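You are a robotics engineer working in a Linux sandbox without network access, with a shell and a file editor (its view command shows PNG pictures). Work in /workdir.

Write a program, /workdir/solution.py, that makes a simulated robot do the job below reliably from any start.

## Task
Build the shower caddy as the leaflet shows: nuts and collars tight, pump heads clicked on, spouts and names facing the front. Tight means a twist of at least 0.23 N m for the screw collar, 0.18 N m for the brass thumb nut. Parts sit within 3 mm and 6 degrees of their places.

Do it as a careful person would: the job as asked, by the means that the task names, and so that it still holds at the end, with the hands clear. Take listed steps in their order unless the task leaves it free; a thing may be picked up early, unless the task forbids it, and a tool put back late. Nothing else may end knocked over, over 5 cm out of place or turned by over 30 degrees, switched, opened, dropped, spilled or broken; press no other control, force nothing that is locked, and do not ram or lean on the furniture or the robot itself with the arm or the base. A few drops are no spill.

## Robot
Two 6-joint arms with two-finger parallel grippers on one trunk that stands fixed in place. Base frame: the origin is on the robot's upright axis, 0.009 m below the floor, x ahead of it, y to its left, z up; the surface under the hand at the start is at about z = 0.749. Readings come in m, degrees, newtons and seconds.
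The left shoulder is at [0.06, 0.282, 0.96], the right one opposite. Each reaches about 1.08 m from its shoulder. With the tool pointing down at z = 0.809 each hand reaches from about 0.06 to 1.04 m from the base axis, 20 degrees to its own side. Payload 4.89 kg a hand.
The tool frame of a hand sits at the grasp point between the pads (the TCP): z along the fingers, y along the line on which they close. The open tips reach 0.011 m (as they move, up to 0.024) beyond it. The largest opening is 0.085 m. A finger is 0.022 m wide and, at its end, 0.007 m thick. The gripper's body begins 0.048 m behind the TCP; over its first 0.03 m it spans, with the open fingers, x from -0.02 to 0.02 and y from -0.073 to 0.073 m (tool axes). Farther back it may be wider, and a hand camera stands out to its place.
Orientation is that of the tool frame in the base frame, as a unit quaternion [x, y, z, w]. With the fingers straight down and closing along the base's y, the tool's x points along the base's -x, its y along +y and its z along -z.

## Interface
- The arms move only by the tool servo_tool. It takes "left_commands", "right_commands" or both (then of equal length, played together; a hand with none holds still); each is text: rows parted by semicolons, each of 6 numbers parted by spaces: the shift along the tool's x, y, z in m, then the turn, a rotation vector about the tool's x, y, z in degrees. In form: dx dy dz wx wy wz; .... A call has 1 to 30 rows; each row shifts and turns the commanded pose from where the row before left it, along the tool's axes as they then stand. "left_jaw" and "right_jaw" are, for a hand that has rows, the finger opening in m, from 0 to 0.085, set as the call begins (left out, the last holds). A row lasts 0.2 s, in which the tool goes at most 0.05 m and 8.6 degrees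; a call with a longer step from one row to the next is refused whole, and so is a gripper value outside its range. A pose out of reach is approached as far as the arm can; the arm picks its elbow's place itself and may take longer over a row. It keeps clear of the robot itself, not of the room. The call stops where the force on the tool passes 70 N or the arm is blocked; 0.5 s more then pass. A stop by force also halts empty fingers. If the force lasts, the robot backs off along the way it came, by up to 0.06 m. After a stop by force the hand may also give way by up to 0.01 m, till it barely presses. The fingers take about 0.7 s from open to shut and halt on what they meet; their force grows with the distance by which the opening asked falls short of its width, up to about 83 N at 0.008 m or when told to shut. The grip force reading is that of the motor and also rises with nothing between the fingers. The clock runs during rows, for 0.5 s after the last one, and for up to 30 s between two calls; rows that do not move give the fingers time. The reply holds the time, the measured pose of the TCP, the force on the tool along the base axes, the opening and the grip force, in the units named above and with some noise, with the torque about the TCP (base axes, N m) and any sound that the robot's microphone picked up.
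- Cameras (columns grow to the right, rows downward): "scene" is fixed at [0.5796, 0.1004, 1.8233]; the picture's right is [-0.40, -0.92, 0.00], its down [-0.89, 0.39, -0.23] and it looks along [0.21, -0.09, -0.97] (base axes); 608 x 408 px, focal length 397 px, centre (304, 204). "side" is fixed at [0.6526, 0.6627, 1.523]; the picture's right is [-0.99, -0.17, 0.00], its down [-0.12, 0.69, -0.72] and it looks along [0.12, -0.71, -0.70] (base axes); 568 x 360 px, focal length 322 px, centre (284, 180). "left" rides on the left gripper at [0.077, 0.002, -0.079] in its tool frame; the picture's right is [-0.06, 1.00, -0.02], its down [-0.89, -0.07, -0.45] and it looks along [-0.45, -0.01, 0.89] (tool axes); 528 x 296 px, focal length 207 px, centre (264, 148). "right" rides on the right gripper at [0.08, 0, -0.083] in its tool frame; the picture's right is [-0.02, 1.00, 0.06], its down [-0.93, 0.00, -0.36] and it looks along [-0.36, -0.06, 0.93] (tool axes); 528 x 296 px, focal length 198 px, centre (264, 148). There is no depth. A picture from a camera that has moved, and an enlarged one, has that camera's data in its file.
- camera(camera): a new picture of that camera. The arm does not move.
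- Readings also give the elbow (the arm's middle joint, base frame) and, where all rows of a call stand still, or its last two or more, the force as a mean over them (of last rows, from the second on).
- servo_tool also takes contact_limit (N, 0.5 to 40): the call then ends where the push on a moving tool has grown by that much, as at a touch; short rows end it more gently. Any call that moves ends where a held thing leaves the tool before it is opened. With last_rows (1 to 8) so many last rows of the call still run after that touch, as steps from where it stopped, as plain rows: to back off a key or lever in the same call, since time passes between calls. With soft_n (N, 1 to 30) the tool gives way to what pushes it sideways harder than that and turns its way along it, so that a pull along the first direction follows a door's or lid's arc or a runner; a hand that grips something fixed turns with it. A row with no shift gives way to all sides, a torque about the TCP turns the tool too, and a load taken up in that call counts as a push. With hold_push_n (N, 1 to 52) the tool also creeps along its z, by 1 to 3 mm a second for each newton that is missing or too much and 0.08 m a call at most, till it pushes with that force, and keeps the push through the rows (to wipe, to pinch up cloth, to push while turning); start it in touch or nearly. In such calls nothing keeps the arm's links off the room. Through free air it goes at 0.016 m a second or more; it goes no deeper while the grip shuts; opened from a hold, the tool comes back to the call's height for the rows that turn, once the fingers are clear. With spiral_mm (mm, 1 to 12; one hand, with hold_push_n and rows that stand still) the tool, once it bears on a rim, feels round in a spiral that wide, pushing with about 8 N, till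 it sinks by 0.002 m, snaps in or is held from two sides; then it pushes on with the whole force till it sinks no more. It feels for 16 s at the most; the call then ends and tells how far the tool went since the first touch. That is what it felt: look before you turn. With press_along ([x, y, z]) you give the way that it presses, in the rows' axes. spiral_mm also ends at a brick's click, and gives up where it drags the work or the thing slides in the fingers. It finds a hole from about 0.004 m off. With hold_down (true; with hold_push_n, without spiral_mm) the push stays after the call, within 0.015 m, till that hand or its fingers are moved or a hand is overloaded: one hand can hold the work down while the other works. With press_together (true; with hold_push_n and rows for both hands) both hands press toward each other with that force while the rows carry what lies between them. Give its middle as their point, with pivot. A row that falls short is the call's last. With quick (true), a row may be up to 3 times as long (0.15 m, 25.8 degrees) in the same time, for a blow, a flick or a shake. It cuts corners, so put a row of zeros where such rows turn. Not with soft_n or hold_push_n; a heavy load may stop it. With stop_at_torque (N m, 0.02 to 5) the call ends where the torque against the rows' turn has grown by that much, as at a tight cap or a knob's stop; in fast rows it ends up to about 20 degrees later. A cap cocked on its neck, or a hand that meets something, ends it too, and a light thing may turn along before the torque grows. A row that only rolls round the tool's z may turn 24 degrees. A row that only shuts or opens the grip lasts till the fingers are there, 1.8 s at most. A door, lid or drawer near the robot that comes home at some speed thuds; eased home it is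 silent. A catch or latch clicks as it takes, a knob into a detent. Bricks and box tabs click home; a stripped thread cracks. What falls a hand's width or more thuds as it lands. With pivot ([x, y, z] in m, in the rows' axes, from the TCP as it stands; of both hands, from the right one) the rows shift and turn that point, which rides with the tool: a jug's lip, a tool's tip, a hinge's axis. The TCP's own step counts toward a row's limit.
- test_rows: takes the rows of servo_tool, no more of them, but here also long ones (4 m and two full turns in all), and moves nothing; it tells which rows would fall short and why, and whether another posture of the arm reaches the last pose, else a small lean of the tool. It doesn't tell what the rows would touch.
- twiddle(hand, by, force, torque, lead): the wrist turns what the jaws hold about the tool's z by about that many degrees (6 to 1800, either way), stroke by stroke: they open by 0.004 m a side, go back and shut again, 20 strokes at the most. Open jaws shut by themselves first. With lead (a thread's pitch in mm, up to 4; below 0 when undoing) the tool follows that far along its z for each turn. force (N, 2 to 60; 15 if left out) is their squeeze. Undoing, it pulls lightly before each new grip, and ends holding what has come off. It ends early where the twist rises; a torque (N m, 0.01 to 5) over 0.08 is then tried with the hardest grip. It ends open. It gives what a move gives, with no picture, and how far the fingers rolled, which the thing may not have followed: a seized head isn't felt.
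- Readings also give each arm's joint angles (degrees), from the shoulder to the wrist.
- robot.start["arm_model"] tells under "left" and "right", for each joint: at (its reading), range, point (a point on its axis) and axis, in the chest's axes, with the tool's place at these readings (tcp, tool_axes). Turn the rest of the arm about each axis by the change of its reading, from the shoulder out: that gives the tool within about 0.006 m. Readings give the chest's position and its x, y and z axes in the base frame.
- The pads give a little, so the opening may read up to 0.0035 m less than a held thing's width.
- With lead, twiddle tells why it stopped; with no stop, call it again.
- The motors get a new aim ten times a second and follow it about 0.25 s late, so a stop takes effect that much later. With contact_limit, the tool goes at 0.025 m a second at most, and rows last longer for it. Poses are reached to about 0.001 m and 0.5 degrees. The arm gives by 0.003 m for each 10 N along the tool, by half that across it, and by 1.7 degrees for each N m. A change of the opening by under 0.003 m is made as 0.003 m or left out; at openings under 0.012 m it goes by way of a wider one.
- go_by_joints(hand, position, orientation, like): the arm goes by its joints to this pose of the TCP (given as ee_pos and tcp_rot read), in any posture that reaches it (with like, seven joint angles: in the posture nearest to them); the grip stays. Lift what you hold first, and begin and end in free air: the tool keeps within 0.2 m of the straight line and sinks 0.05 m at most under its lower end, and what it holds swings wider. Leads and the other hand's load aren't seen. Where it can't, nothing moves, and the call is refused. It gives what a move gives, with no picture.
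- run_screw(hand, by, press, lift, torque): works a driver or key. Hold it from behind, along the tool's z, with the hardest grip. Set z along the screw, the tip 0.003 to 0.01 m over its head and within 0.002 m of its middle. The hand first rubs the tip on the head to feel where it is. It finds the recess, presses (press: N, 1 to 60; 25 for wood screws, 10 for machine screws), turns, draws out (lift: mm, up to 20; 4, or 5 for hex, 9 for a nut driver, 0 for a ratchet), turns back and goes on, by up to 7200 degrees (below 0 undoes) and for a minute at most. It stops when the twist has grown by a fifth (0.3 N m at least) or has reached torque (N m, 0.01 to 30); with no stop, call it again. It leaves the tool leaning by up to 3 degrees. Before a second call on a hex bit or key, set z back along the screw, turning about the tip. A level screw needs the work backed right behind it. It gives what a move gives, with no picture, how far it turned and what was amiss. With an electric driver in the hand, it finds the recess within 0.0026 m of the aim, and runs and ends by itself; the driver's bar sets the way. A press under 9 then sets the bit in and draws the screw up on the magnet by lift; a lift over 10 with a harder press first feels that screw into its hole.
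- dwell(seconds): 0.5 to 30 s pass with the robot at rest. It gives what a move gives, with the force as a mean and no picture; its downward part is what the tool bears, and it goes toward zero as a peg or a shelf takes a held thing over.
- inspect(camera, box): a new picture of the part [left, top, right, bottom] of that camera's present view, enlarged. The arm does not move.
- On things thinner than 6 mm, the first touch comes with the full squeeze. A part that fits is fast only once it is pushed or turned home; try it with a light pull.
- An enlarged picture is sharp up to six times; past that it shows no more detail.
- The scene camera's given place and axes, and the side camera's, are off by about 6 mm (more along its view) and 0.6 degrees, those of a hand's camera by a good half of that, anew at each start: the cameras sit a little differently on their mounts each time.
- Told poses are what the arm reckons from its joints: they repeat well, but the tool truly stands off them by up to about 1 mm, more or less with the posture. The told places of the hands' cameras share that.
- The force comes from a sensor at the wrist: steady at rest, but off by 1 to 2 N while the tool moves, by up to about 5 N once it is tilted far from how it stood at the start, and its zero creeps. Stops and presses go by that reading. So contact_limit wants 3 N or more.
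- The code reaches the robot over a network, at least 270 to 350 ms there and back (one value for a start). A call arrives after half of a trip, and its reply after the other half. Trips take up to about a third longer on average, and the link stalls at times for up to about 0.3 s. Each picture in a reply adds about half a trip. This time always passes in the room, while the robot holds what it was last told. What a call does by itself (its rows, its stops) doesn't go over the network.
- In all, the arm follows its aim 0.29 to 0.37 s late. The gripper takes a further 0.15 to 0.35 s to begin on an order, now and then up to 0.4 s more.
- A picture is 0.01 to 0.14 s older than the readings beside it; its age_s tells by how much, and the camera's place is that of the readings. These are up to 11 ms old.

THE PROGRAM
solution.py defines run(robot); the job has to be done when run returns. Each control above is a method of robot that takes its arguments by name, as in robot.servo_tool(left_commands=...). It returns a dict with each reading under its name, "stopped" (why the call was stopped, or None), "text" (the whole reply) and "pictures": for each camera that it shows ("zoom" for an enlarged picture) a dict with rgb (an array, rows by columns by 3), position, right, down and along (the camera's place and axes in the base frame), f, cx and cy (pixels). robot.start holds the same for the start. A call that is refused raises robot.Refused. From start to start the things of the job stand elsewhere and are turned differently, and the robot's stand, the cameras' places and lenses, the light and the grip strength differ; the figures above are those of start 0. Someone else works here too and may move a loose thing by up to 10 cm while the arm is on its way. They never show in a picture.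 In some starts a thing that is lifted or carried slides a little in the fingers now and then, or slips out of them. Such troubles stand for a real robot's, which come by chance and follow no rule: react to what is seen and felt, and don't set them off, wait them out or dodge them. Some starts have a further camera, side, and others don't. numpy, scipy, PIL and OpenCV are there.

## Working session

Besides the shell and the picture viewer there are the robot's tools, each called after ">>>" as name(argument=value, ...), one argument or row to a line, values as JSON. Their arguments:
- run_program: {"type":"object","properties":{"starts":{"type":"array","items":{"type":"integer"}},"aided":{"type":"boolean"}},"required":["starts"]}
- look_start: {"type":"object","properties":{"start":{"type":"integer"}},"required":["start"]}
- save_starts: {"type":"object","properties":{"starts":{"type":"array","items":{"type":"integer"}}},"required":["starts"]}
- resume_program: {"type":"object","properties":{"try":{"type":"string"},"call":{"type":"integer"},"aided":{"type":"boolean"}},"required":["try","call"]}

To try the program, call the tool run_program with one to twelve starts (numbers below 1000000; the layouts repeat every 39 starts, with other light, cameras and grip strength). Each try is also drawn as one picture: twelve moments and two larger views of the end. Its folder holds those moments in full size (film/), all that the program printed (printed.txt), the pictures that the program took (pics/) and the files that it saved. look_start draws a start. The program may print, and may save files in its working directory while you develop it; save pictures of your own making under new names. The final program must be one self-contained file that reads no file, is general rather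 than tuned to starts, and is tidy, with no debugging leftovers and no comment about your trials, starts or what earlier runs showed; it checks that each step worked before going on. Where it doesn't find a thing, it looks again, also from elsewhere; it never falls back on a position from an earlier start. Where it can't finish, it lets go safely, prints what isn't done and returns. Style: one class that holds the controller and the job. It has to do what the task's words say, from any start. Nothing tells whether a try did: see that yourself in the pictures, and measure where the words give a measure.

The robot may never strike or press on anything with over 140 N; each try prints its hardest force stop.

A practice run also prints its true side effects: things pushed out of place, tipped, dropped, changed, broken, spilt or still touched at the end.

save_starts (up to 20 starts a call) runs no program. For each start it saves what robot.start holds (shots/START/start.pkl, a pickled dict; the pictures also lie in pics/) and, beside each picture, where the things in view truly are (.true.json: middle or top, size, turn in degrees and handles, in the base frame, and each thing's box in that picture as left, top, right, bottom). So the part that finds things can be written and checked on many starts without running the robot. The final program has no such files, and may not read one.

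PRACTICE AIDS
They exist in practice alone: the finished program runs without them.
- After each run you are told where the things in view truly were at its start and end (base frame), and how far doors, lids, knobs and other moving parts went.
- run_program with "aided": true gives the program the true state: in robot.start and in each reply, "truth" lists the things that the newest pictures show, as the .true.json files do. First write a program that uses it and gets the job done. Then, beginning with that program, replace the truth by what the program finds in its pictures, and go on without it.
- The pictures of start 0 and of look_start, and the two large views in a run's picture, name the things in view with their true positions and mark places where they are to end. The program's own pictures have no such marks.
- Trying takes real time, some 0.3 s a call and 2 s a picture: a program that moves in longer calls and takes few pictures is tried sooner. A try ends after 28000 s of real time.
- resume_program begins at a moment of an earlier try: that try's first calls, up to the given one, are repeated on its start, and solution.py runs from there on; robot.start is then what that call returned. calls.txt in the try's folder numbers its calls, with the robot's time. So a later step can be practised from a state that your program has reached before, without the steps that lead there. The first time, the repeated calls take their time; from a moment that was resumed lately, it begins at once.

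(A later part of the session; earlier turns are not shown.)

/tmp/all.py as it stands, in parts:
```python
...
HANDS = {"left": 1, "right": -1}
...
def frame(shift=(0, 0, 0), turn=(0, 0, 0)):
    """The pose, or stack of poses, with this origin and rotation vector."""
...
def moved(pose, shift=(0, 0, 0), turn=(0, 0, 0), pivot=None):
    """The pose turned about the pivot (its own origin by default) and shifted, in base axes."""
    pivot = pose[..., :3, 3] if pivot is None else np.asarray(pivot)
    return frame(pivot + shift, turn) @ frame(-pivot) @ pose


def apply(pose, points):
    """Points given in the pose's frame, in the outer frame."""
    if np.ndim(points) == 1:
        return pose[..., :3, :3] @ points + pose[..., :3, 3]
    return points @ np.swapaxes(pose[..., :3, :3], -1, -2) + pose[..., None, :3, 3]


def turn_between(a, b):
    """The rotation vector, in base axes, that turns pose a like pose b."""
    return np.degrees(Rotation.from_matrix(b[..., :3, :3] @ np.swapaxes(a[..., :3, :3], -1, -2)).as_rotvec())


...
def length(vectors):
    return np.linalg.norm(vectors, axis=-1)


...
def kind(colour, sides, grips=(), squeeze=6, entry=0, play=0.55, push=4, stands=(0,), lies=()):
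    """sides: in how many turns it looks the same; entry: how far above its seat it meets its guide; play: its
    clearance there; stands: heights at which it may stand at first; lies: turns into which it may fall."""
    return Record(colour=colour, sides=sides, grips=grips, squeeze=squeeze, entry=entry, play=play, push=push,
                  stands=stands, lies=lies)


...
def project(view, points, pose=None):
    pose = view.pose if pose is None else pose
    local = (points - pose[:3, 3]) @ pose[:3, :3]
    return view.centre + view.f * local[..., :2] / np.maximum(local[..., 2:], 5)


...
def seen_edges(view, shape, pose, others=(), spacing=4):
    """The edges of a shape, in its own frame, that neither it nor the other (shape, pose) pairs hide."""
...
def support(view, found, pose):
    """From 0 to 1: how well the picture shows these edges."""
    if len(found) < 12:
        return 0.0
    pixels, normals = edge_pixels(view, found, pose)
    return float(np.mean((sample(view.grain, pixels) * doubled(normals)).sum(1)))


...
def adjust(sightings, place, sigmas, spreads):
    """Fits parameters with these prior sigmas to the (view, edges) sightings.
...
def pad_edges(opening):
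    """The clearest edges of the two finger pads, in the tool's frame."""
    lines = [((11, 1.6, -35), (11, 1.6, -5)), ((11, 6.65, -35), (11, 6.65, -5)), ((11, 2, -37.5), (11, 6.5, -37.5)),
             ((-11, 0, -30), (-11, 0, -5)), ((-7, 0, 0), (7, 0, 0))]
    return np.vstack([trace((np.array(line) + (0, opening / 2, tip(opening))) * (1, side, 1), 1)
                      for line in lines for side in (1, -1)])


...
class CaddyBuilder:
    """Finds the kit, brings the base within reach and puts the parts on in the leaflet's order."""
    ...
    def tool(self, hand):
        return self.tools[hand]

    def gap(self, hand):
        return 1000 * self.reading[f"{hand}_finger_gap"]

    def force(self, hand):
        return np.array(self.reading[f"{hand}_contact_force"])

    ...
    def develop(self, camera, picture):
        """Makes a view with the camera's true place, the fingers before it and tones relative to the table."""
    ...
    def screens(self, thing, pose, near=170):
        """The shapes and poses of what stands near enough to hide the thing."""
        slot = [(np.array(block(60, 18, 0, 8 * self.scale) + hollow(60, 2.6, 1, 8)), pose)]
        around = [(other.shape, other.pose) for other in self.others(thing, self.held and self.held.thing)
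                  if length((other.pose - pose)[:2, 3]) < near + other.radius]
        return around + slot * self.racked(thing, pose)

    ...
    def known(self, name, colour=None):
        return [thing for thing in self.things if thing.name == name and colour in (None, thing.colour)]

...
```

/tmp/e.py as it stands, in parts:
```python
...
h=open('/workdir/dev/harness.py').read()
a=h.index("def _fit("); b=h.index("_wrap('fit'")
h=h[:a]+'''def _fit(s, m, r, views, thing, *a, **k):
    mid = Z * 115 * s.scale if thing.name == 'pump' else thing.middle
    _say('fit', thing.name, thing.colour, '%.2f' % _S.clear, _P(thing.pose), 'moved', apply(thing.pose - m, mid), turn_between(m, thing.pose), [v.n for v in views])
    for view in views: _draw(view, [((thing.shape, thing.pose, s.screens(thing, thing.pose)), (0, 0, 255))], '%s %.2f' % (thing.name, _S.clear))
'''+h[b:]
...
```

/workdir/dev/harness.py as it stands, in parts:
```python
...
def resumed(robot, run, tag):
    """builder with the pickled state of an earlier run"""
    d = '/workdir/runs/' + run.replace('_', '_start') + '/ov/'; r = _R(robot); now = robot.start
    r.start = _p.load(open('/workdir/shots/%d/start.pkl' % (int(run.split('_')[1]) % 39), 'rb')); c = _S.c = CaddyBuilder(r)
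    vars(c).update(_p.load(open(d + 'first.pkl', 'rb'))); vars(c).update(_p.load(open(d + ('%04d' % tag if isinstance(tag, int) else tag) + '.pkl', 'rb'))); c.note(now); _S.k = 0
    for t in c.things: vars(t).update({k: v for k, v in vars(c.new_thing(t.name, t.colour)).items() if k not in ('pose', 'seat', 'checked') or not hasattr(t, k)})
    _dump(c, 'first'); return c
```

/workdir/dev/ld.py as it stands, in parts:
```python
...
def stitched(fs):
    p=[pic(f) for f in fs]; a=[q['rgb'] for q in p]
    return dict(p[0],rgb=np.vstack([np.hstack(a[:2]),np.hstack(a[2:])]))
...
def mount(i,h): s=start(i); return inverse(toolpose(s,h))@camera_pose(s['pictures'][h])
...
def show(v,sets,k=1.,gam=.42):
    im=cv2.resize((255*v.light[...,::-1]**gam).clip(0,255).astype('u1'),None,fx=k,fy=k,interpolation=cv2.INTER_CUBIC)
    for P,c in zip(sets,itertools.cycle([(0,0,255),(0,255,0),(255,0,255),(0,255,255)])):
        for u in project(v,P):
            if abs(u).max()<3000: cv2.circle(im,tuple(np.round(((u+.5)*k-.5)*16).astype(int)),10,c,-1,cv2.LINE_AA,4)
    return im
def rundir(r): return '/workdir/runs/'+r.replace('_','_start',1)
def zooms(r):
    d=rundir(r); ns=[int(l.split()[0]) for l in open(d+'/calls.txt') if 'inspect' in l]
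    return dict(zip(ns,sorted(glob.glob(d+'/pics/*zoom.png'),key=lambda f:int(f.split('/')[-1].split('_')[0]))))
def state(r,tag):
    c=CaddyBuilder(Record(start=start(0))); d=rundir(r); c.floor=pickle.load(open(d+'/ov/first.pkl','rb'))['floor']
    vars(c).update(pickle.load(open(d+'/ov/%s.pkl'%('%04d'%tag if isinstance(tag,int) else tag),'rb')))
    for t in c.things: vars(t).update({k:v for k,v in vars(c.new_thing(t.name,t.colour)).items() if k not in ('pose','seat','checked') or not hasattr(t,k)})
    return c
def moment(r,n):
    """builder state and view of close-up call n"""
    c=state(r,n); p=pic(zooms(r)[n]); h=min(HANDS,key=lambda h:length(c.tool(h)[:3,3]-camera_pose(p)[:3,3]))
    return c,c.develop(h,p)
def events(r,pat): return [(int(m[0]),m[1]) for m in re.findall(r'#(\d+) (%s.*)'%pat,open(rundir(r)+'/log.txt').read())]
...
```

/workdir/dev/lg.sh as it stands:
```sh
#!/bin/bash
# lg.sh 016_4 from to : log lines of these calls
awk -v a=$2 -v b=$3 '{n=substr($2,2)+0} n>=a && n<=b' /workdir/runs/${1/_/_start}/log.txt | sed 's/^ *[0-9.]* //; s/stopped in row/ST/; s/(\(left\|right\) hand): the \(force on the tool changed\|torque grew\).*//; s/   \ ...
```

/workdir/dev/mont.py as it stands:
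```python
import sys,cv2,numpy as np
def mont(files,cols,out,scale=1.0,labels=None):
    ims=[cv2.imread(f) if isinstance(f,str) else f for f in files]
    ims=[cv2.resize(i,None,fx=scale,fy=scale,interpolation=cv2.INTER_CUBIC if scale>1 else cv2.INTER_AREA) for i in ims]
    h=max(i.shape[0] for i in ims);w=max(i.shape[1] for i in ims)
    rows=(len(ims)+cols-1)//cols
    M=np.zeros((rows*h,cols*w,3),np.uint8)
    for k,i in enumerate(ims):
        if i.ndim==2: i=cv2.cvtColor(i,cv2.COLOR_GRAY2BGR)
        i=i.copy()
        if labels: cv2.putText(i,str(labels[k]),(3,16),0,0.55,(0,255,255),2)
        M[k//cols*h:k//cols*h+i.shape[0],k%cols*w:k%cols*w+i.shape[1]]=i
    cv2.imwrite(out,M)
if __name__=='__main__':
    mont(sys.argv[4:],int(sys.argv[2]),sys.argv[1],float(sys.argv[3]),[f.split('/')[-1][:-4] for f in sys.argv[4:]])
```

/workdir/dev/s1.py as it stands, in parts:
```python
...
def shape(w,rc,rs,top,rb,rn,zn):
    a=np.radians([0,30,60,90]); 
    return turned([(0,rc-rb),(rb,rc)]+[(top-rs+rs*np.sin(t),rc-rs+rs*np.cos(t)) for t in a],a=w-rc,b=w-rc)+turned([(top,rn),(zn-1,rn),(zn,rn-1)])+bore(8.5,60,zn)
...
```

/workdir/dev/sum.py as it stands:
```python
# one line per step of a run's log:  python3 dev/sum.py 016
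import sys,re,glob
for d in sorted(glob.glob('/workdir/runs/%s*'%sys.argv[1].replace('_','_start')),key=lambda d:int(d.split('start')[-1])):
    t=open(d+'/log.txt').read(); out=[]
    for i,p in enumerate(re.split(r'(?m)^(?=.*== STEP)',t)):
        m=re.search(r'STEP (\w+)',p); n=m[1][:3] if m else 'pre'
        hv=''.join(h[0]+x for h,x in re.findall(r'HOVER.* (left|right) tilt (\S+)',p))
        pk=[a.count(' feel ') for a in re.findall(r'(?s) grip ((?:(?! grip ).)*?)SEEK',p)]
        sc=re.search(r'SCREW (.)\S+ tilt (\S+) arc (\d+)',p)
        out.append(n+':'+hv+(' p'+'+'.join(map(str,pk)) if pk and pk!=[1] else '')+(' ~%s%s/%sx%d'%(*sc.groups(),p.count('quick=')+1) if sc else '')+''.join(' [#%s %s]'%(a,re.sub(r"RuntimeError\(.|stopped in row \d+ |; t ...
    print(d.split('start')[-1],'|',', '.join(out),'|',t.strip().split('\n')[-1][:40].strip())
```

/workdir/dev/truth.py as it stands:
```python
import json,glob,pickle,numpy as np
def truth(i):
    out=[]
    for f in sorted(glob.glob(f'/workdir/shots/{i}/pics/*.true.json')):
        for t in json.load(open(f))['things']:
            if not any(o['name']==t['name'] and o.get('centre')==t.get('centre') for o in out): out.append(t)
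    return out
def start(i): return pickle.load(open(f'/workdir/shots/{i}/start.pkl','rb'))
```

>>> resume_program(
  try="016_start1",
  call=157,
)

```text
start 1: the program ran to its end; ended at 436 s after 79 calls; force stops 0; side effects: none; picture: runs/017_start1/film.png
truly, at the start (base frame, m): caddy base middle [0.853, -0.026, 0.796], turned -79.0 degrees; green caddy bottle middle [0.888, 0.196, 0.793], turned -168.0 degrees; dip tube pump middle [0.841, -0.292, 0.811], turned 19.0 degrees; green name plate middle [0.699, -0.241, 0.751], turned -109.0 degrees; orange caddy bottle middle [0.973, 0.316, 0.793], turned 60.0 degrees; dip tube pump middle [0.801, -0.329, 0.811], turned 1.0 degrees; orange name plate middle [0.644, -0.397, 0.751], turned -109.0 degrees; pink caddy bottle middle [0.845, 0.292, 0.793], turned -79.0 degrees; dip tube pump middle [0.76, -0.367, 0.811], turned 175.0 degrees; pink name plate middle [0.667, -0.331, 0.751], turned 72.0 degrees; lock plate middle [0.723, 0.028, 0.746], turned -86.0 degrees; white drip tray middle [0.635, 0.064, 0.741], turned -89.0 degrees; screw collar middle [0.781, 0.249, 0.739], turned -102.0 degrees; pump head middle [0.651, 0.234, 0.741], turned -82.0 degrees; screw collar middle [0.752, 0.318, 0.739], turned -107.0 degrees; pump head middle [0.686, 0.343, 0.741], turned -140.0 degrees
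truly, at the end (base frame, m): caddy base middle [0.819, -0.02, 0.796], turned -95.0 degrees; green caddy bottle middle [0.854, 0.046, 0.8], turned 175.0 degrees; dip tube pump middle [0.841, -0.292, 0.811], turned 19.0 degrees; green name plate middle [0.699, -0.241, 0.751], turned -109.0 degrees; orange caddy bottle middle [0.847, -0.023, 0.8], turned -6.0 degrees; dip tube pump middle [0.801, -0.329, 0.811], turned 1.0 degrees; orange name plate middle [0.644, -0.397, 0.751], turned -109.0 degrees; pink caddy bottle middle [0.841, -0.092, 0.8], turned -96.0 degrees; dip tube pump middle [0.76, -0.367, 0.811], turned 175.0 degrees; pink name plate middle [0.667, -0.331, 0.751], turned 72.0 degrees; lock plate middle [0.847, -0.022, 0.84], turned -95.0 degrees; white drip tray middle [0.794, -0.018, 0.747], turned -95.0 degrees; screw collar middle [0.781, 0.249, 0.739], turned -102.0 degrees; pump head middle [0.651, 0.234, 0.741], turned -82.0 degrees; screw collar middle [0.752, 0.318, 0.739], turned -107.0 degrees; pump head middle [0.686, 0.343, 0.741], turned -140.0 degrees
```

```bash
cd /workdir && grep ">>" runs/017_start1/log.txt
```

```text
 339.3 #17 >> soft grip 30 z 0.01 0.02 0.01 0.02 0.02 0.04 0.07 0.12 0.18 0.35 0.41 0.5 0.5 0.57 | x -0.04 0.03 -0.02 0.04 -0.03 -0.05 0.11 0.37 0.22 -0.2 -0.21 0.05 0.14 0.09
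 343.5 #20 >> rest grip 30 z 0.34 0.0 0.01 | x -0.18 0.29 0.11
 358.9 #31 >> undo grip 41 z -0.51 -0.49 -0.17 -0.36 -0.23 -0.13 -0.05 -0.14 | x 0.12 0.22 -0.44 0.38 0.47 0.61 0.6 0.18
 382.9 #48 >> mid grip 41 z 0.2 0.15 0.31 0.42 0.29 0.27 0.58 0.34 0.41 0.5 0.23 0.58 0.58 0.41 | x -0.48 0.62 -0.28 0.18 -0.4 0.69 0.28 0.34 -0.48 0.58 0.51 -0.29 0.14 0.49
 387.1 #51 >> rest grip 42 z 0.44 -0.2 -0.26 | x -0.33 0.18 0.25
 405.1 #64 >> undo grip 42 z -0.43 -0.57 -0.48 -0.25 -0.21 -0.41 -0.37 -0.12 -0.27 -0.16 | x -0.15 0.16 0.38 -0.64 -0.72 0.14 0.64 -0.63 0.61 -0.53
 420.9 #67 >> time_s: 420.9|left_ee_pos: [0.8577, 0.1015, 0.8683]|left_tcp ['time_s: 420.9', 'fingers rolled: 11.0', 'strokes: 2', 'stopped: the twist at the wrist rose to the torque asked for']
 434.4 #77 >> undo grip 40 z -0.19 -0.26 -0.27 -0.19 -0.13 0.01 -0.08 -0.02 | x -0.82 0.6 0.42 0.43 -0.19 -0.49 0.54 -0.12
```

```bash
cd /workdir
dev/lg.sh 016_2 309 318 | tail -4; grep "fit nut\|fit collar\|fit pump\|fit head" runs/016_start4/log.txt | cut -c8-120 | awk '{print}' | sed 's/  */ /g' | head -32; dev/lg.sh 016_7 68 120 | grep "feel\|fit\|grip" | head -14; grep -h -A1 "\(left_\|right\)=0 " runs/01[346]*/log.txt | grep -A1 "gap \(19\|20\|21\)\.. .* e" | cut -c1-120 | head
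```

```text
#315 r 3 [889.9 -104.6 896.1] F [0.4 0.1 -0.1] T -0.01 0.05 0.0 gap 31.7 0 e23 s-66
#317 r 4 [830.8 -92.2 896.3] F [0.6 -0.3 0.6] T 0.05 0.07 0.0 gap 31.7 0 e46 s-65
#318 fit nut brass 0.81 [888.9 -103.3 842.7] h-82.1 t0.0 moved [-3.2 -0.9 1.3] [0. -0. -0.9] [316, 318]
#318 !!! screw RuntimeError('the nut sits askew')
#141 fit nut brass 0.85 [845.4 345.4 736.1] h0.1 t0.0 moved [ 0. -0.2 1. ] [-0. -0. -0.3] [141, 139]
#217 fit nut brass 0.78 [868.8 47.9 854.2] h-83.9 t0.0 moved [-1.2 0.2 0.8] [-0. -0. 0.1] [215, 217]
#221 fit nut brass 0.77 [869.7 47.3 854.2] h-83.7 t0.0 moved [ 0.9 -0.6 0.1] [0. 0. 0.1] [221, 219]
#266 fit nut brass 0.77 [869.9 47.3 848.5] h-84.2 t0.0 moved [0.2 0. 1.1] [ 0. 0. -0.3] [264, 266]
#271 fit nut brass 0.82 [ 644. -335. 736.7] h0.4 t0.0 moved [-0.8 -0.3 1.4] [ 0. -0. 0.] [271, 269]
#353 fit nut brass 0.76 [ 895.3 -204.5 854.6] h-84.5 t0.0 moved [-1.2 -0. 1.5] [ 0. -0. -0.5] [351, 353]
#357 fit nut brass 0.83 [ 896.5 -204.4 855. ] h-85.1 t0.1 moved [1.2 0.2 0.4] [ 0. 0. -0.5] [357, 355]
#392 fit nut brass 0.77 [ 896.1 -204.6 848.6] h-84.8 t0.0 moved [-0.4 -0.3 1.6] [ 0. 0. -0.3] [390, 392]
#396 fit pump light 0.66 [ 897.5 -312.3 745.4] h0.2 t0.9 moved [ 0.1 -0.5 -0.4] [ 0.7 -0.4 -0.1] [396, 394]
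#410 fit pump light 0.62 [874.4 -8.4 761.9] h-84.1 t0.0 moved [-0.7 0.4 -0.3] [ 0. -0.1 -0.1] [408, 410]
#414 fit pump light 0.70 [ 917.5 -364. 745.5] h-0.1 t0.6 moved [ 0.6 -0.4 -0.1] [ 0.1 -0.3 -0.2] [414, 412]
#428 fit pump light 0.61 [882.9 -78.2 761.4] h-84.1 t0.1 moved [ 1. 0.8 -1.5] [ 0. -0. -0.1] [426, 428]
#432 fit pump light 0.69 [ 937.2 -415.6 746. ] h0.1 t0.6 moved [-0.4 -0.7 0.5] [ 0.6 -0.3 0. ] [432, 430]
#446 fit pump light 0.67 [ 891.3 -148.4 761.2] h-84.0 t0.1 moved [ 1. 0.5 -1.1] [ 0. -0. -0.] [444, 446]
#450 fit collar dark 0.71 [635. 195.1 737. ] h-2.3 t0.0 moved [-0.5 -1.3 1.8] [ 0. -0. -0.4] [450, 448]
#457 fit pump light 0.69 [875.1 -8.1 761.4] h-84.0 t0.1 moved [ 0.7 0.3 -0.5] [ 0. -0. 0.1] [457, 455]
#466 fit collar dark 0.65 [874.4 -9.2 865.1] h-84.1 t0.0 moved [-0.7 -1. 1. ] [ 0. -0. -0.1] [464, 466]
#470 fit collar dark 0.57 [875.6 -9.6 865.3] h-84.4 t0.1 moved [ 1.2 -0.4 0.2] [ 0. 0. -0.3] [470, 468]
#491 fit collar dark 0.71 [874.3 -10.1 858.4] h-84.2 t0.0 moved [-1.3 -0.5 0.3] [ 0. 0. -0.1] [491]
#495 fit collar dark 0.73 [628.6 120.1 737.4] h-2.9 t0.0 moved [-0.4 -1.1 2.4] [ 0. -0. -0.2] [495, 493]
#502 fit pump light 0.66 [882.4 -78.5 762.2] h-84.1 t0.1 moved [-0.6 -0.4 0.8] [ 0. -0. -0.] [502, 500]
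#511 fit collar dark 0.66 [881.2 -78.9 865.7] h-84.3 t0.1 moved [-1.2 -0.3 0.8] [ 0. -0. -0.3] [509, 511]
#515 fit collar dark 0.63 [883.4 -78.6 866.5] h-85.0 t0.1 moved [2.2 0.3 0.8] [ 0. 0. -0.7] [515, 513]
#530 fit collar dark 0.65 [884.1 -78.7 859.1] h-84.3 t0.0 moved [ 0.6 -0. 0.2] [ 0. -0. -0.] [530]
#535 fit collar dark 0.67 [ 614.2 -298.1 736.7] h-1.4 t0.0 moved [-0.5 -0.4 1.4] [ 0. -0. -0.1] [535, 533]
#542 fit pump light 0.64 [ 891.3 -148.8 761.9] h-84.0 t0.1 moved [-0.1 -0.4 0.7] [ 0. -0. 0.1] [542, 540]
#549 fit collar dark 0.60 [ 889.8 -148.7 865.3] h-84.4 t0.0 moved [-1.5 0.3 0.7] [ 0. -0. -0.4] [547, 549]
#553 fit collar dark 0.67 [ 892. -148.4 866.7] h-84.6 t0.1 moved [2.2 0.3 1.3] [ 0. 0. -0.1] [553, 551]
#568 fit collar dark 0.66 [ 891.8 -148.5 858.8] h-84.5 t0.0 moved [-0.2 -0.1 0.2] [ 0. -0. -0.1] [568]
#572 fit head dark 0.60 [671.7 266.9 735.3] h-65.7 t0.0 moved [0.7 0.2 0.1] [ 0. -0. 0.3] [572, 570]
#579 fit pump light 0.69 [875.5 -9.2 761.7] h-84.0 t0.1 moved [ 0.4 -1.1 0.3] [ 0. -0. 0.1] [579, 577]
#586 fit head dark 0.54 [875.2 -9.6 901.2] h-84.1 t0.1 moved [-0.2 -0.2 2.1] [ 0. -0. -0.1] [584, 586]
#70 fit bottle green 0.82 [889.3 330.4 741.1] h82.6 t0.1 moved [-1.2 0.2 2.3] [0.1 -0. -0.8] [70, 68]
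#72 feel False [-0.1 0.3 -0.1]
#77 grip bottle 0.58 foot [1.9 -0.3 -0.5] [-0.1 0.6 -0.1]
#77 fit base light 0.79 [868.4 0.1 740.5] h-94.6 t0.0 moved [0.3 0.3 0.4] [0. 0. -0.] [77, 75]
#79 feel True [0.2 0. 5.2]
#81 feel True [0.4 -0.3 5.1]
#83 feel True [0.2 -0.4 5.2]
#85 feel True [-0.3 -0.4 4.7]
#87 feel True [0.2 0.4 4.8]
#89 feel True [0.5 -0. 5. ]
#91 feel True [-0.3 -0.3 4.6]
#93 feel True [0.2 0.6 4.9]
#95 feel True [-0.5 -0. 4.8]
#97 feel True [0.5 -0.4 4.6]
  62.1 #37   . r 1 right=0 [930.6 -72.2 777.7] F [ 0.5 -0.1  1.8] T -0.11 0.56 -0.01 gap 20.5 94 e38 s14
  64.0 #38   . r 4 [901.6 -75.3 776.6] F [11.7  0.1  0.9] T -0.4 -0.68 -0.44 gap 20.5 94 e50 s16
--
--
  61.5 #39   . l 1 left_=0 [934.4  63.5 774.4] F [-1.4  1.6  1.9] T -0.26 0.26 -0.06 gap 20.0 50 e37 s-5
  64.0 #40   . l 8 [892.7  31.8 773.6] F [1.3 2.4 1.3] T -0.19 -0.64 0.05 gap 20.0 50 e46 s12
--
```

```bash
cd /workdir/dev && python3 - <<'EOF'
s=open('ld.py').read()
s=s.replace("c=CaddyBuilder(Record(start=start(0))); d=rundir(r)","c=CaddyBuilder(Record(start=start(int(r.split('_')[1])%39))); d=rundir(r)")
open('ld.py','w').write(s)
EOF
cat > s2.py <<'EOF'
from ld import *
import multiprocessing as mp
def one(v,t,pose,oth):
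    g=1.
    for spreads in ((4,3,2,2),(1.5,1,1,.7),(1,.7,.7)):
        mid=Z*115*t.shape[-1,5]/140 if t.name=='pump' else t.middle
        G=lambda k:frame(mid)@np.diag([k]*3+[1])@frame(-mid)
        E=seen_edges(v,t.shape,pose,v.blockers+oth); A=v.pose[:3,:3]
        pl=lambda x:[(moved(pose,A[:,:2]@x[:2],x[3]*Z,apply(pose,mid))@G(g+x[2]),None)]
        x=adjust([(v,E)],pl,(3,3,.05,2*(t.kind.sides<36)+.01),spreads); pose=moved(pose,A[:,:2]@x[:2],x[3]*Z,apply(pose,mid)); g+=x[2]
    return apply(pose,mid),g,support(v,E,pose@G(g))
def job(r):
    out=[]
    for n,l in events(r,'fit'):
        ns=eval(l[l.rindex('['):]); name,col=l.split()[1:3]
        if len(ns)<2: continue
        p=np.array(re.search(r'\[(.*?)\]',l)[1].split(),float); hd=float(re.search(r' h(\S+) t',l)[1])
        (c,v0),(_,v1)=moment(r,ns[0]),moment(r,ns[1]); t=min(c.known(name),key=lambda t:length(t.pose[:3,3]-p))
        if c.held and name!='pump' or name=='pump' and not t.seat: continue
        pose=frame(p,hd*Z); oth=c.screens(t,pose)
        if c.held:
            for v in (v0,v1): v.blockers.append((c.held.thing.shape,v.tool@c.held.offset))
        R=[one(v,t,pose,oth) for v in (v0,v1)]; e=[v.pose[:3,3] for v in (v0,v1)]
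        k,res=np.linalg.lstsq(np.c_[R[0][0]-e[0],e[1]-R[1][0]],e[1]-e[0],rcond=None)[:2]
        P=e[0]+k[0]*(R[0][0]-e[0]); mz=115*c.scale if name=='pump' else t.middle[2]
        out.append((name+('*' if t.seat else ''),r,v0.camera[0],'z %.1f size %+.1f%% gap %.1f sup %.2f'%((P[2]-mz-c.table)/c.scale,100*(np.mean([k[i]*R[i][1] for i in (0,1)])-1),res[0]**.5,R[0][2])))
    return out
A=sum(mp.Pool(2).map(job,sys.argv[1:]),[])
for key,g in itertools.groupby(sorted(A,key=lambda a:a[:3]),lambda a:a[0]):
    print(key,' | '.join('%s%s %s %s'%(a[1][4:],a[2],a[3].split()[1],a[3].split()[3]) for a in g))
EOF
python3 s2.py 016_1 016_2 016_4 016_7
```

```text
base 4r 0.8 -0.5% | 4r 1.1 -0.6% | 7l 2.9 -0.8% | 7l 1.4 -0.1%
bottle 1l 1.1 -0.3% | 1l -0.0 +0.3% | 1l 0.3 +0.4% | 2l -1.9 +1.0% | 2l 0.8 -0.8% | 2l 0.9 -0.8% | 4l 0.2 -0.2% | 4l 0.3 -0.4% | 4l 0.1 -0.0% | 7l 2.6 -0.4% | 7l 1.4 +0.3% | 7l 0.7 +0.7%
bottle* 1l 7.4 +0.5% | 1l 6.6 +0.4% | 1l 6.9 +0.6% | 2l 6.0 +0.7% | 2l 6.6 +0.6% | 2l 6.2 +0.7% | 4l 7.0 +0.1% | 4l 6.6 +0.4% | 4l 7.2 -0.1% | 7l 9.2 -0.1% | 7l 8.1 +0.7% | 7l 9.7 -0.5%
collar 4r 0.3 +3.1% | 4r 0.7 +2.8% | 4r -0.3 +3.5%
collar* 4r 127.9 +3.2% | 4r 127.5 +3.7% | 4r 128.1 +3.0% | 4r 128.9 +2.6% | 4r 127.6 +3.4% | 4r 128.9 +2.5%
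head 4r -0.1 -0.6% | 4r -0.8 -0.4% | 4r 0.3 -0.8%
head* 4r 164.9 -1.4% | 4r 155.6 -1.0% | 4r 164.0 -1.0% | 4r 156.4 -2.1% | 4r 162.2 +2.7%
nut 1l 0.3 +2.0% | 1r -0.2 +1.8% | 1r 0.3 +1.5% | 2l -0.8 +2.2% | 2r -0.1 +1.9% | 4l 0.3 +1.5% | 4r 0.6 +1.5% | 7l 1.5 +1.9%
nut* 1l 117.9 +1.5% | 1l 117.1 +2.3% | 1l 111.7 +2.1% | 2l 115.9 +2.3% | 2l 116.3 +2.5% | 2l 111.6 +2.1% | 2r 116.8 +2.1% | 2r 116.8 +2.2% | 2r 112.3 +1.7% | 4l 117.3 +1.9% | 4l 117.6 +1.8% | 4l 111.8 +1.7% | 4r 117.7 +2.0% | 4r 118.3 +2.1% | 4r 111.5 +2.7% | 7l 120.9 +1.6% | 7l 120.6 +2.0%
plate 1l 11.8 -0.7% | 2l 11.3 +0.1% | 4r 12.2 -0.3% | 7r 13.2 -0.2%
plate* 1l 105.8 -0.5% | 2l 105.3 -0.1% | 4r 106.7 -1.9% | 7r 106.3 +0.0%
pump* 4r 26.3 -1.1% | 4r 25.7 -0.5% | 4r 25.5 -0.4% | 4r 25.8 -0.3% | 4r 26.5 -0.9% | 4r 26.3 -0.7% | 4r 26.3 -0.6% | 4r 26.6 -1.1% | 4r 26.7 -0.6%
tray 1r -1.9 +0.7% | 2l -0.4 +0.0% | 4r 1.2 -1.0% | 7r 0.1 +0.5%
tray* 1r 6.5 -0.1% | 2l 5.9 +0.2% | 4r 9.0 -2.9% | 7r 6.6 +0.8%
```

```bash
cd /workdir/dev && cat >> ld.py <<'EOF'
def first_views(r,c):
    fs=list(zooms(r).values())[:28]; ps=[(cam,stitched(fs[4*k:4*k+4])) for k,cam in enumerate(['left','right']*3+['scene'])]
    return [c.develop(*p) for p in ps[-1:]+ps[:-1]]
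EOF
cat > /tmp/a.py <<'EOF'
from ld import *
ims=[]
for r in ('016_1','016_2','016_4','016_7','014_5','014_6'):
    c=state(r,'first'); tr=truth(int(r[4:])); 
    print(r,'s %.4f z %.1f'%(c.scale,c.table),*[(h,(c.mount[h]@c.fix[h]-c.mount[h])[:3,3].round(1),turn_between(c.mount[h],c.mount[h]@c.fix[h]).round(2)) for h in HANDS])
    if r in('016_7','016_4'):
        V=first_views(r,c)
        for v in V[1:3]:
            P=apply(v.tool,pad_edges(c.gap(v.camera))[::2,:3]); im=show(v,[P],4,.33); px=project(v,P)*4
            for side in (px[:,0]<2100,px[:,0]>2100):
                m=((px[side].min(0)+px[side].max(0))/2).astype(int); ims.append(cv2.getRectSubPix(im,(760,760),tuple(map(float,m))))
mont(ims,4,'/workdir/view/a.png',.52)
print([t for t in truth(7) if 'base' in str(t)][:1])
EOF
PYTHONPATH=. python3 /tmp/a.py 2>&1 | sed 's/array//g'
```

```text
Traceback (most recent call last):
  File "/tmp/a.py", line 1, in <module>
    from ld import *
  File "/workdir/dev/ld.py", line 4, in <module>
    _src=''.join(open(f).read() for f in sorted(glob.glob('/workdir/src/*.py'))); open('/tmp/all.py','w').write(_src); exec(compile(_src,'/tmp/all.py','exec')); cv2.setNumThreads(0)
                                                                                                                       ~~~~^^^^^^^^^^^^^^^^^^^^^^^^^^^^^^^^^^^^
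  File "/tmp/all.py", line 10, in <module>
    import cv2
ModuleNotFoundError: No module named 'cv2'
```

View /workdir/view/a.png

```text
The path /workdir/view/a.png does not exist. Please provide a valid path.
```

```bash
cd /workdir/dev && cp /tmp/a.py a.py && python3 a.py 2>&1 | sed 's/array//g'
```

```text
016_1 s 0.9958 z 731.7 ('left', ([ 1.7, -0.4, -3.6]), ([-0.04,  0.03,  0.22])) ('right', ([-4.9, -0.5,  0.8]), ([ 0.23, -0.04,  0.08]))
016_2 s 0.9626 z 734.1 ('left', ([-1.4, -0.6,  4.5]), ([ 0.06, -0.16,  0.04])) ('right', ([-3.1,  5.4,  0.5]), ([-0.2 ,  0.09,  0.29]))
016_4 s 1.0062 z 735.4 ('left', ([ 0.1, -1.3, -3. ]), ([-0.29, -0.07,  0.12])) ('right', ([-1.9, -0.5,  2.9]), ([0.33, 0.08, 0.28]))
016_7 s 0.9566 z 738.9 ('left', ([-3.4, -0.8,  8.1]), ([-0.32,  0.14,  0.09])) ('right', ([  0.5,   2. , -10. ]), ([-0.11,  0.08,  0.07]))
014_5 s 1.0836 z 732.9 ('left', ([-1.3,  2.6,  1.1]), ([0.11, 0.04, 0.06])) ('right', ([-0.5,  0.8, -1.9]), ([ 0.31, -0.02, -0.19]))
014_6 s 0.9869 z 743.6 ('left', ([ 3.4, -0.9, -9. ]), ([-0.14,  0.33,  0.11])) ('right', ([ 1.3,  1. , -5.1]), ([-0.01, -0.26,  0.07]))
[{'name': 'caddy base', 'centre': [0.902, 0.039, 0.802], 'size': [0.271, 0.126, 0.124], 'yaw': -109.0, 'tilt': 0, 'foot_top_z': [0.74, 0.864], 'box': [0, 151, 141, 239]}]
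```

View /workdir/view/a.png

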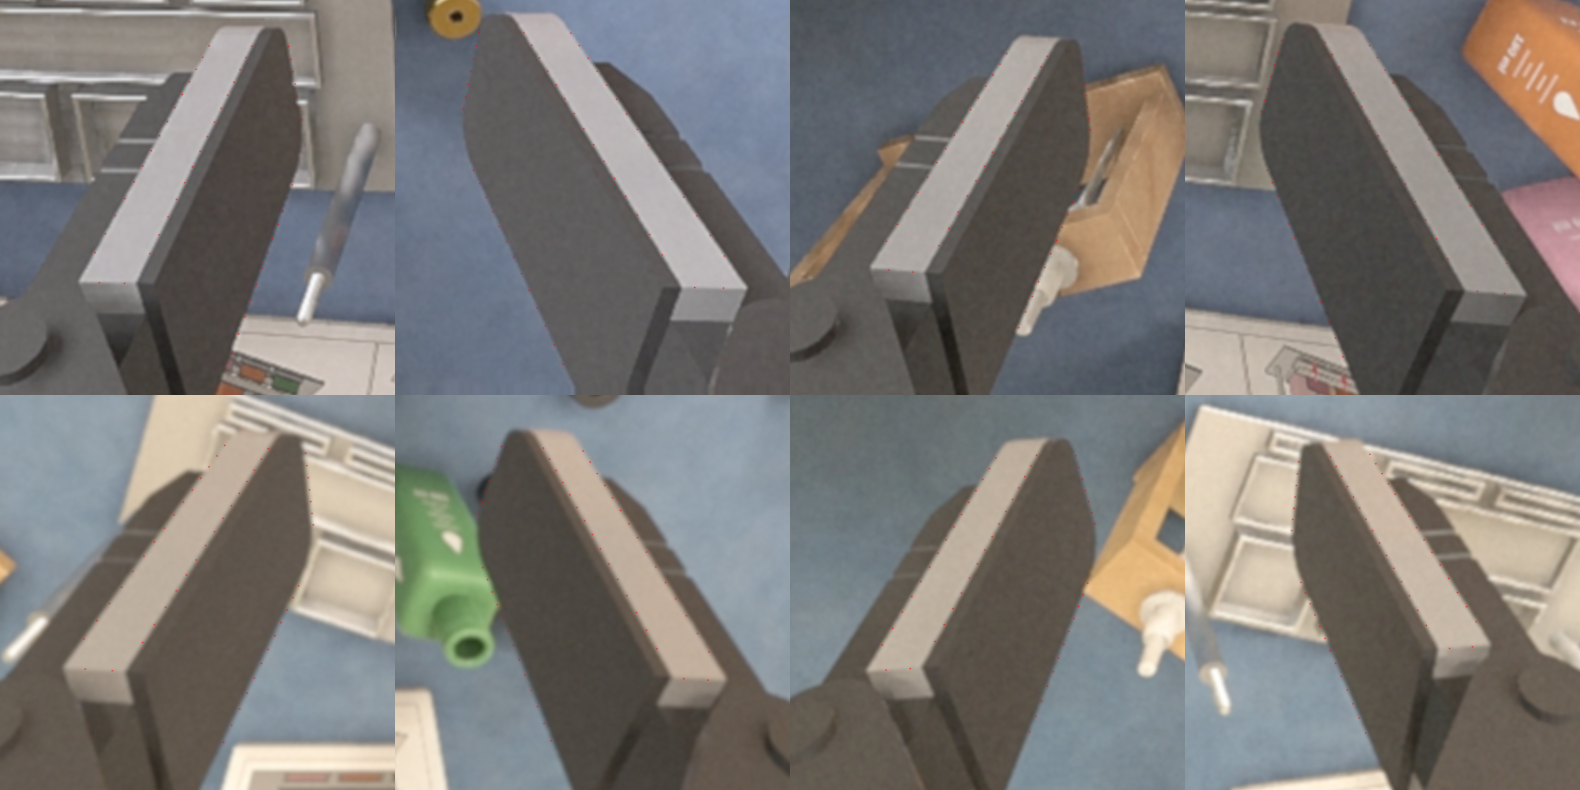

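```bash
cd /workdir/dev && cat > s3.py <<'EOF'
from ld import *
ims=[]; R={}
for r in sys.argv[2:]:
    for n,l in events(r,'fit (?:%s)'%sys.argv[1]):
        ns=eval(l[l.rindex('['):]); name=l.split()[1]
        if len(ns)<2: continue
        p=np.array(re.search(r'\[(.*?)\]',l)[1].split(),float); hd=float(re.search(r' h(\S+) t',l)[1])
        (c,v0),(_,v1)=moment(r,ns[0]),moment(r,ns[1]); t=min(c.known(name),key=lambda t:length(t.pose[:3,3]-p)); pose=frame(p,hd*Z); oth=c.screens(t,pose)
        S=[(v,seen_edges(v,t.shape,pose,v.blockers+oth)) for v in (v0,v1)]
        pl=lambda x:[(moved(pose,x[:3],x[3]*Z)@np.diag([1+x[4],1+x[4],1+x[5],1]),None)]*2
        x=adjust(S,pl,(3,3,3,2*(name=='head')+.01,.05,.08),(4,3,2,2,1.5,1,1,.7)); P=pl(x)[0][0]
        R.setdefault(name,[]).append([100*x[4],100*x[5],np.mean([support(v,E,P) for v,E in S])]+[(P[2,3]-c.table)/c.scale])
        if name=='head' and len(ims)<4: ims.append(show(v0,[apply(P,S[0][1][:,:3])],1.5,.28))
for k,a in R.items(): print(k,np.median(a,0),np.std(a,0)[:2],np.array(a)[:,3].round(1))
mont(ims,2,'/workdir/view/a.png')
EOF
python3 s3.py "nut|collar|head" 016_4 016_2 016_1
```

```text
nut [  2.24  -1.     0.81 112.34] [0.34 1.33] [  0.3 117.3 117.7 112.    0.9 118.  118.6 112.1  -0.7 116.  116.6 111.9   0.1 116.7 117.5 112.4   0.5 118.3 117.5 112.3  -0.2   0.5]
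collar [  3.01   4.07   0.79 127.28] [0.3  1.05] [ -0.  127.4 127.1   0.3 127.9 129.   -0.6 127.3 128.8]
head [ -1.12  -2.11   0.55 155.95] [1.21 2.1 ] [  0.4 165.4 156.3   0.2 165.3 155.6   1.2 162.8]
```

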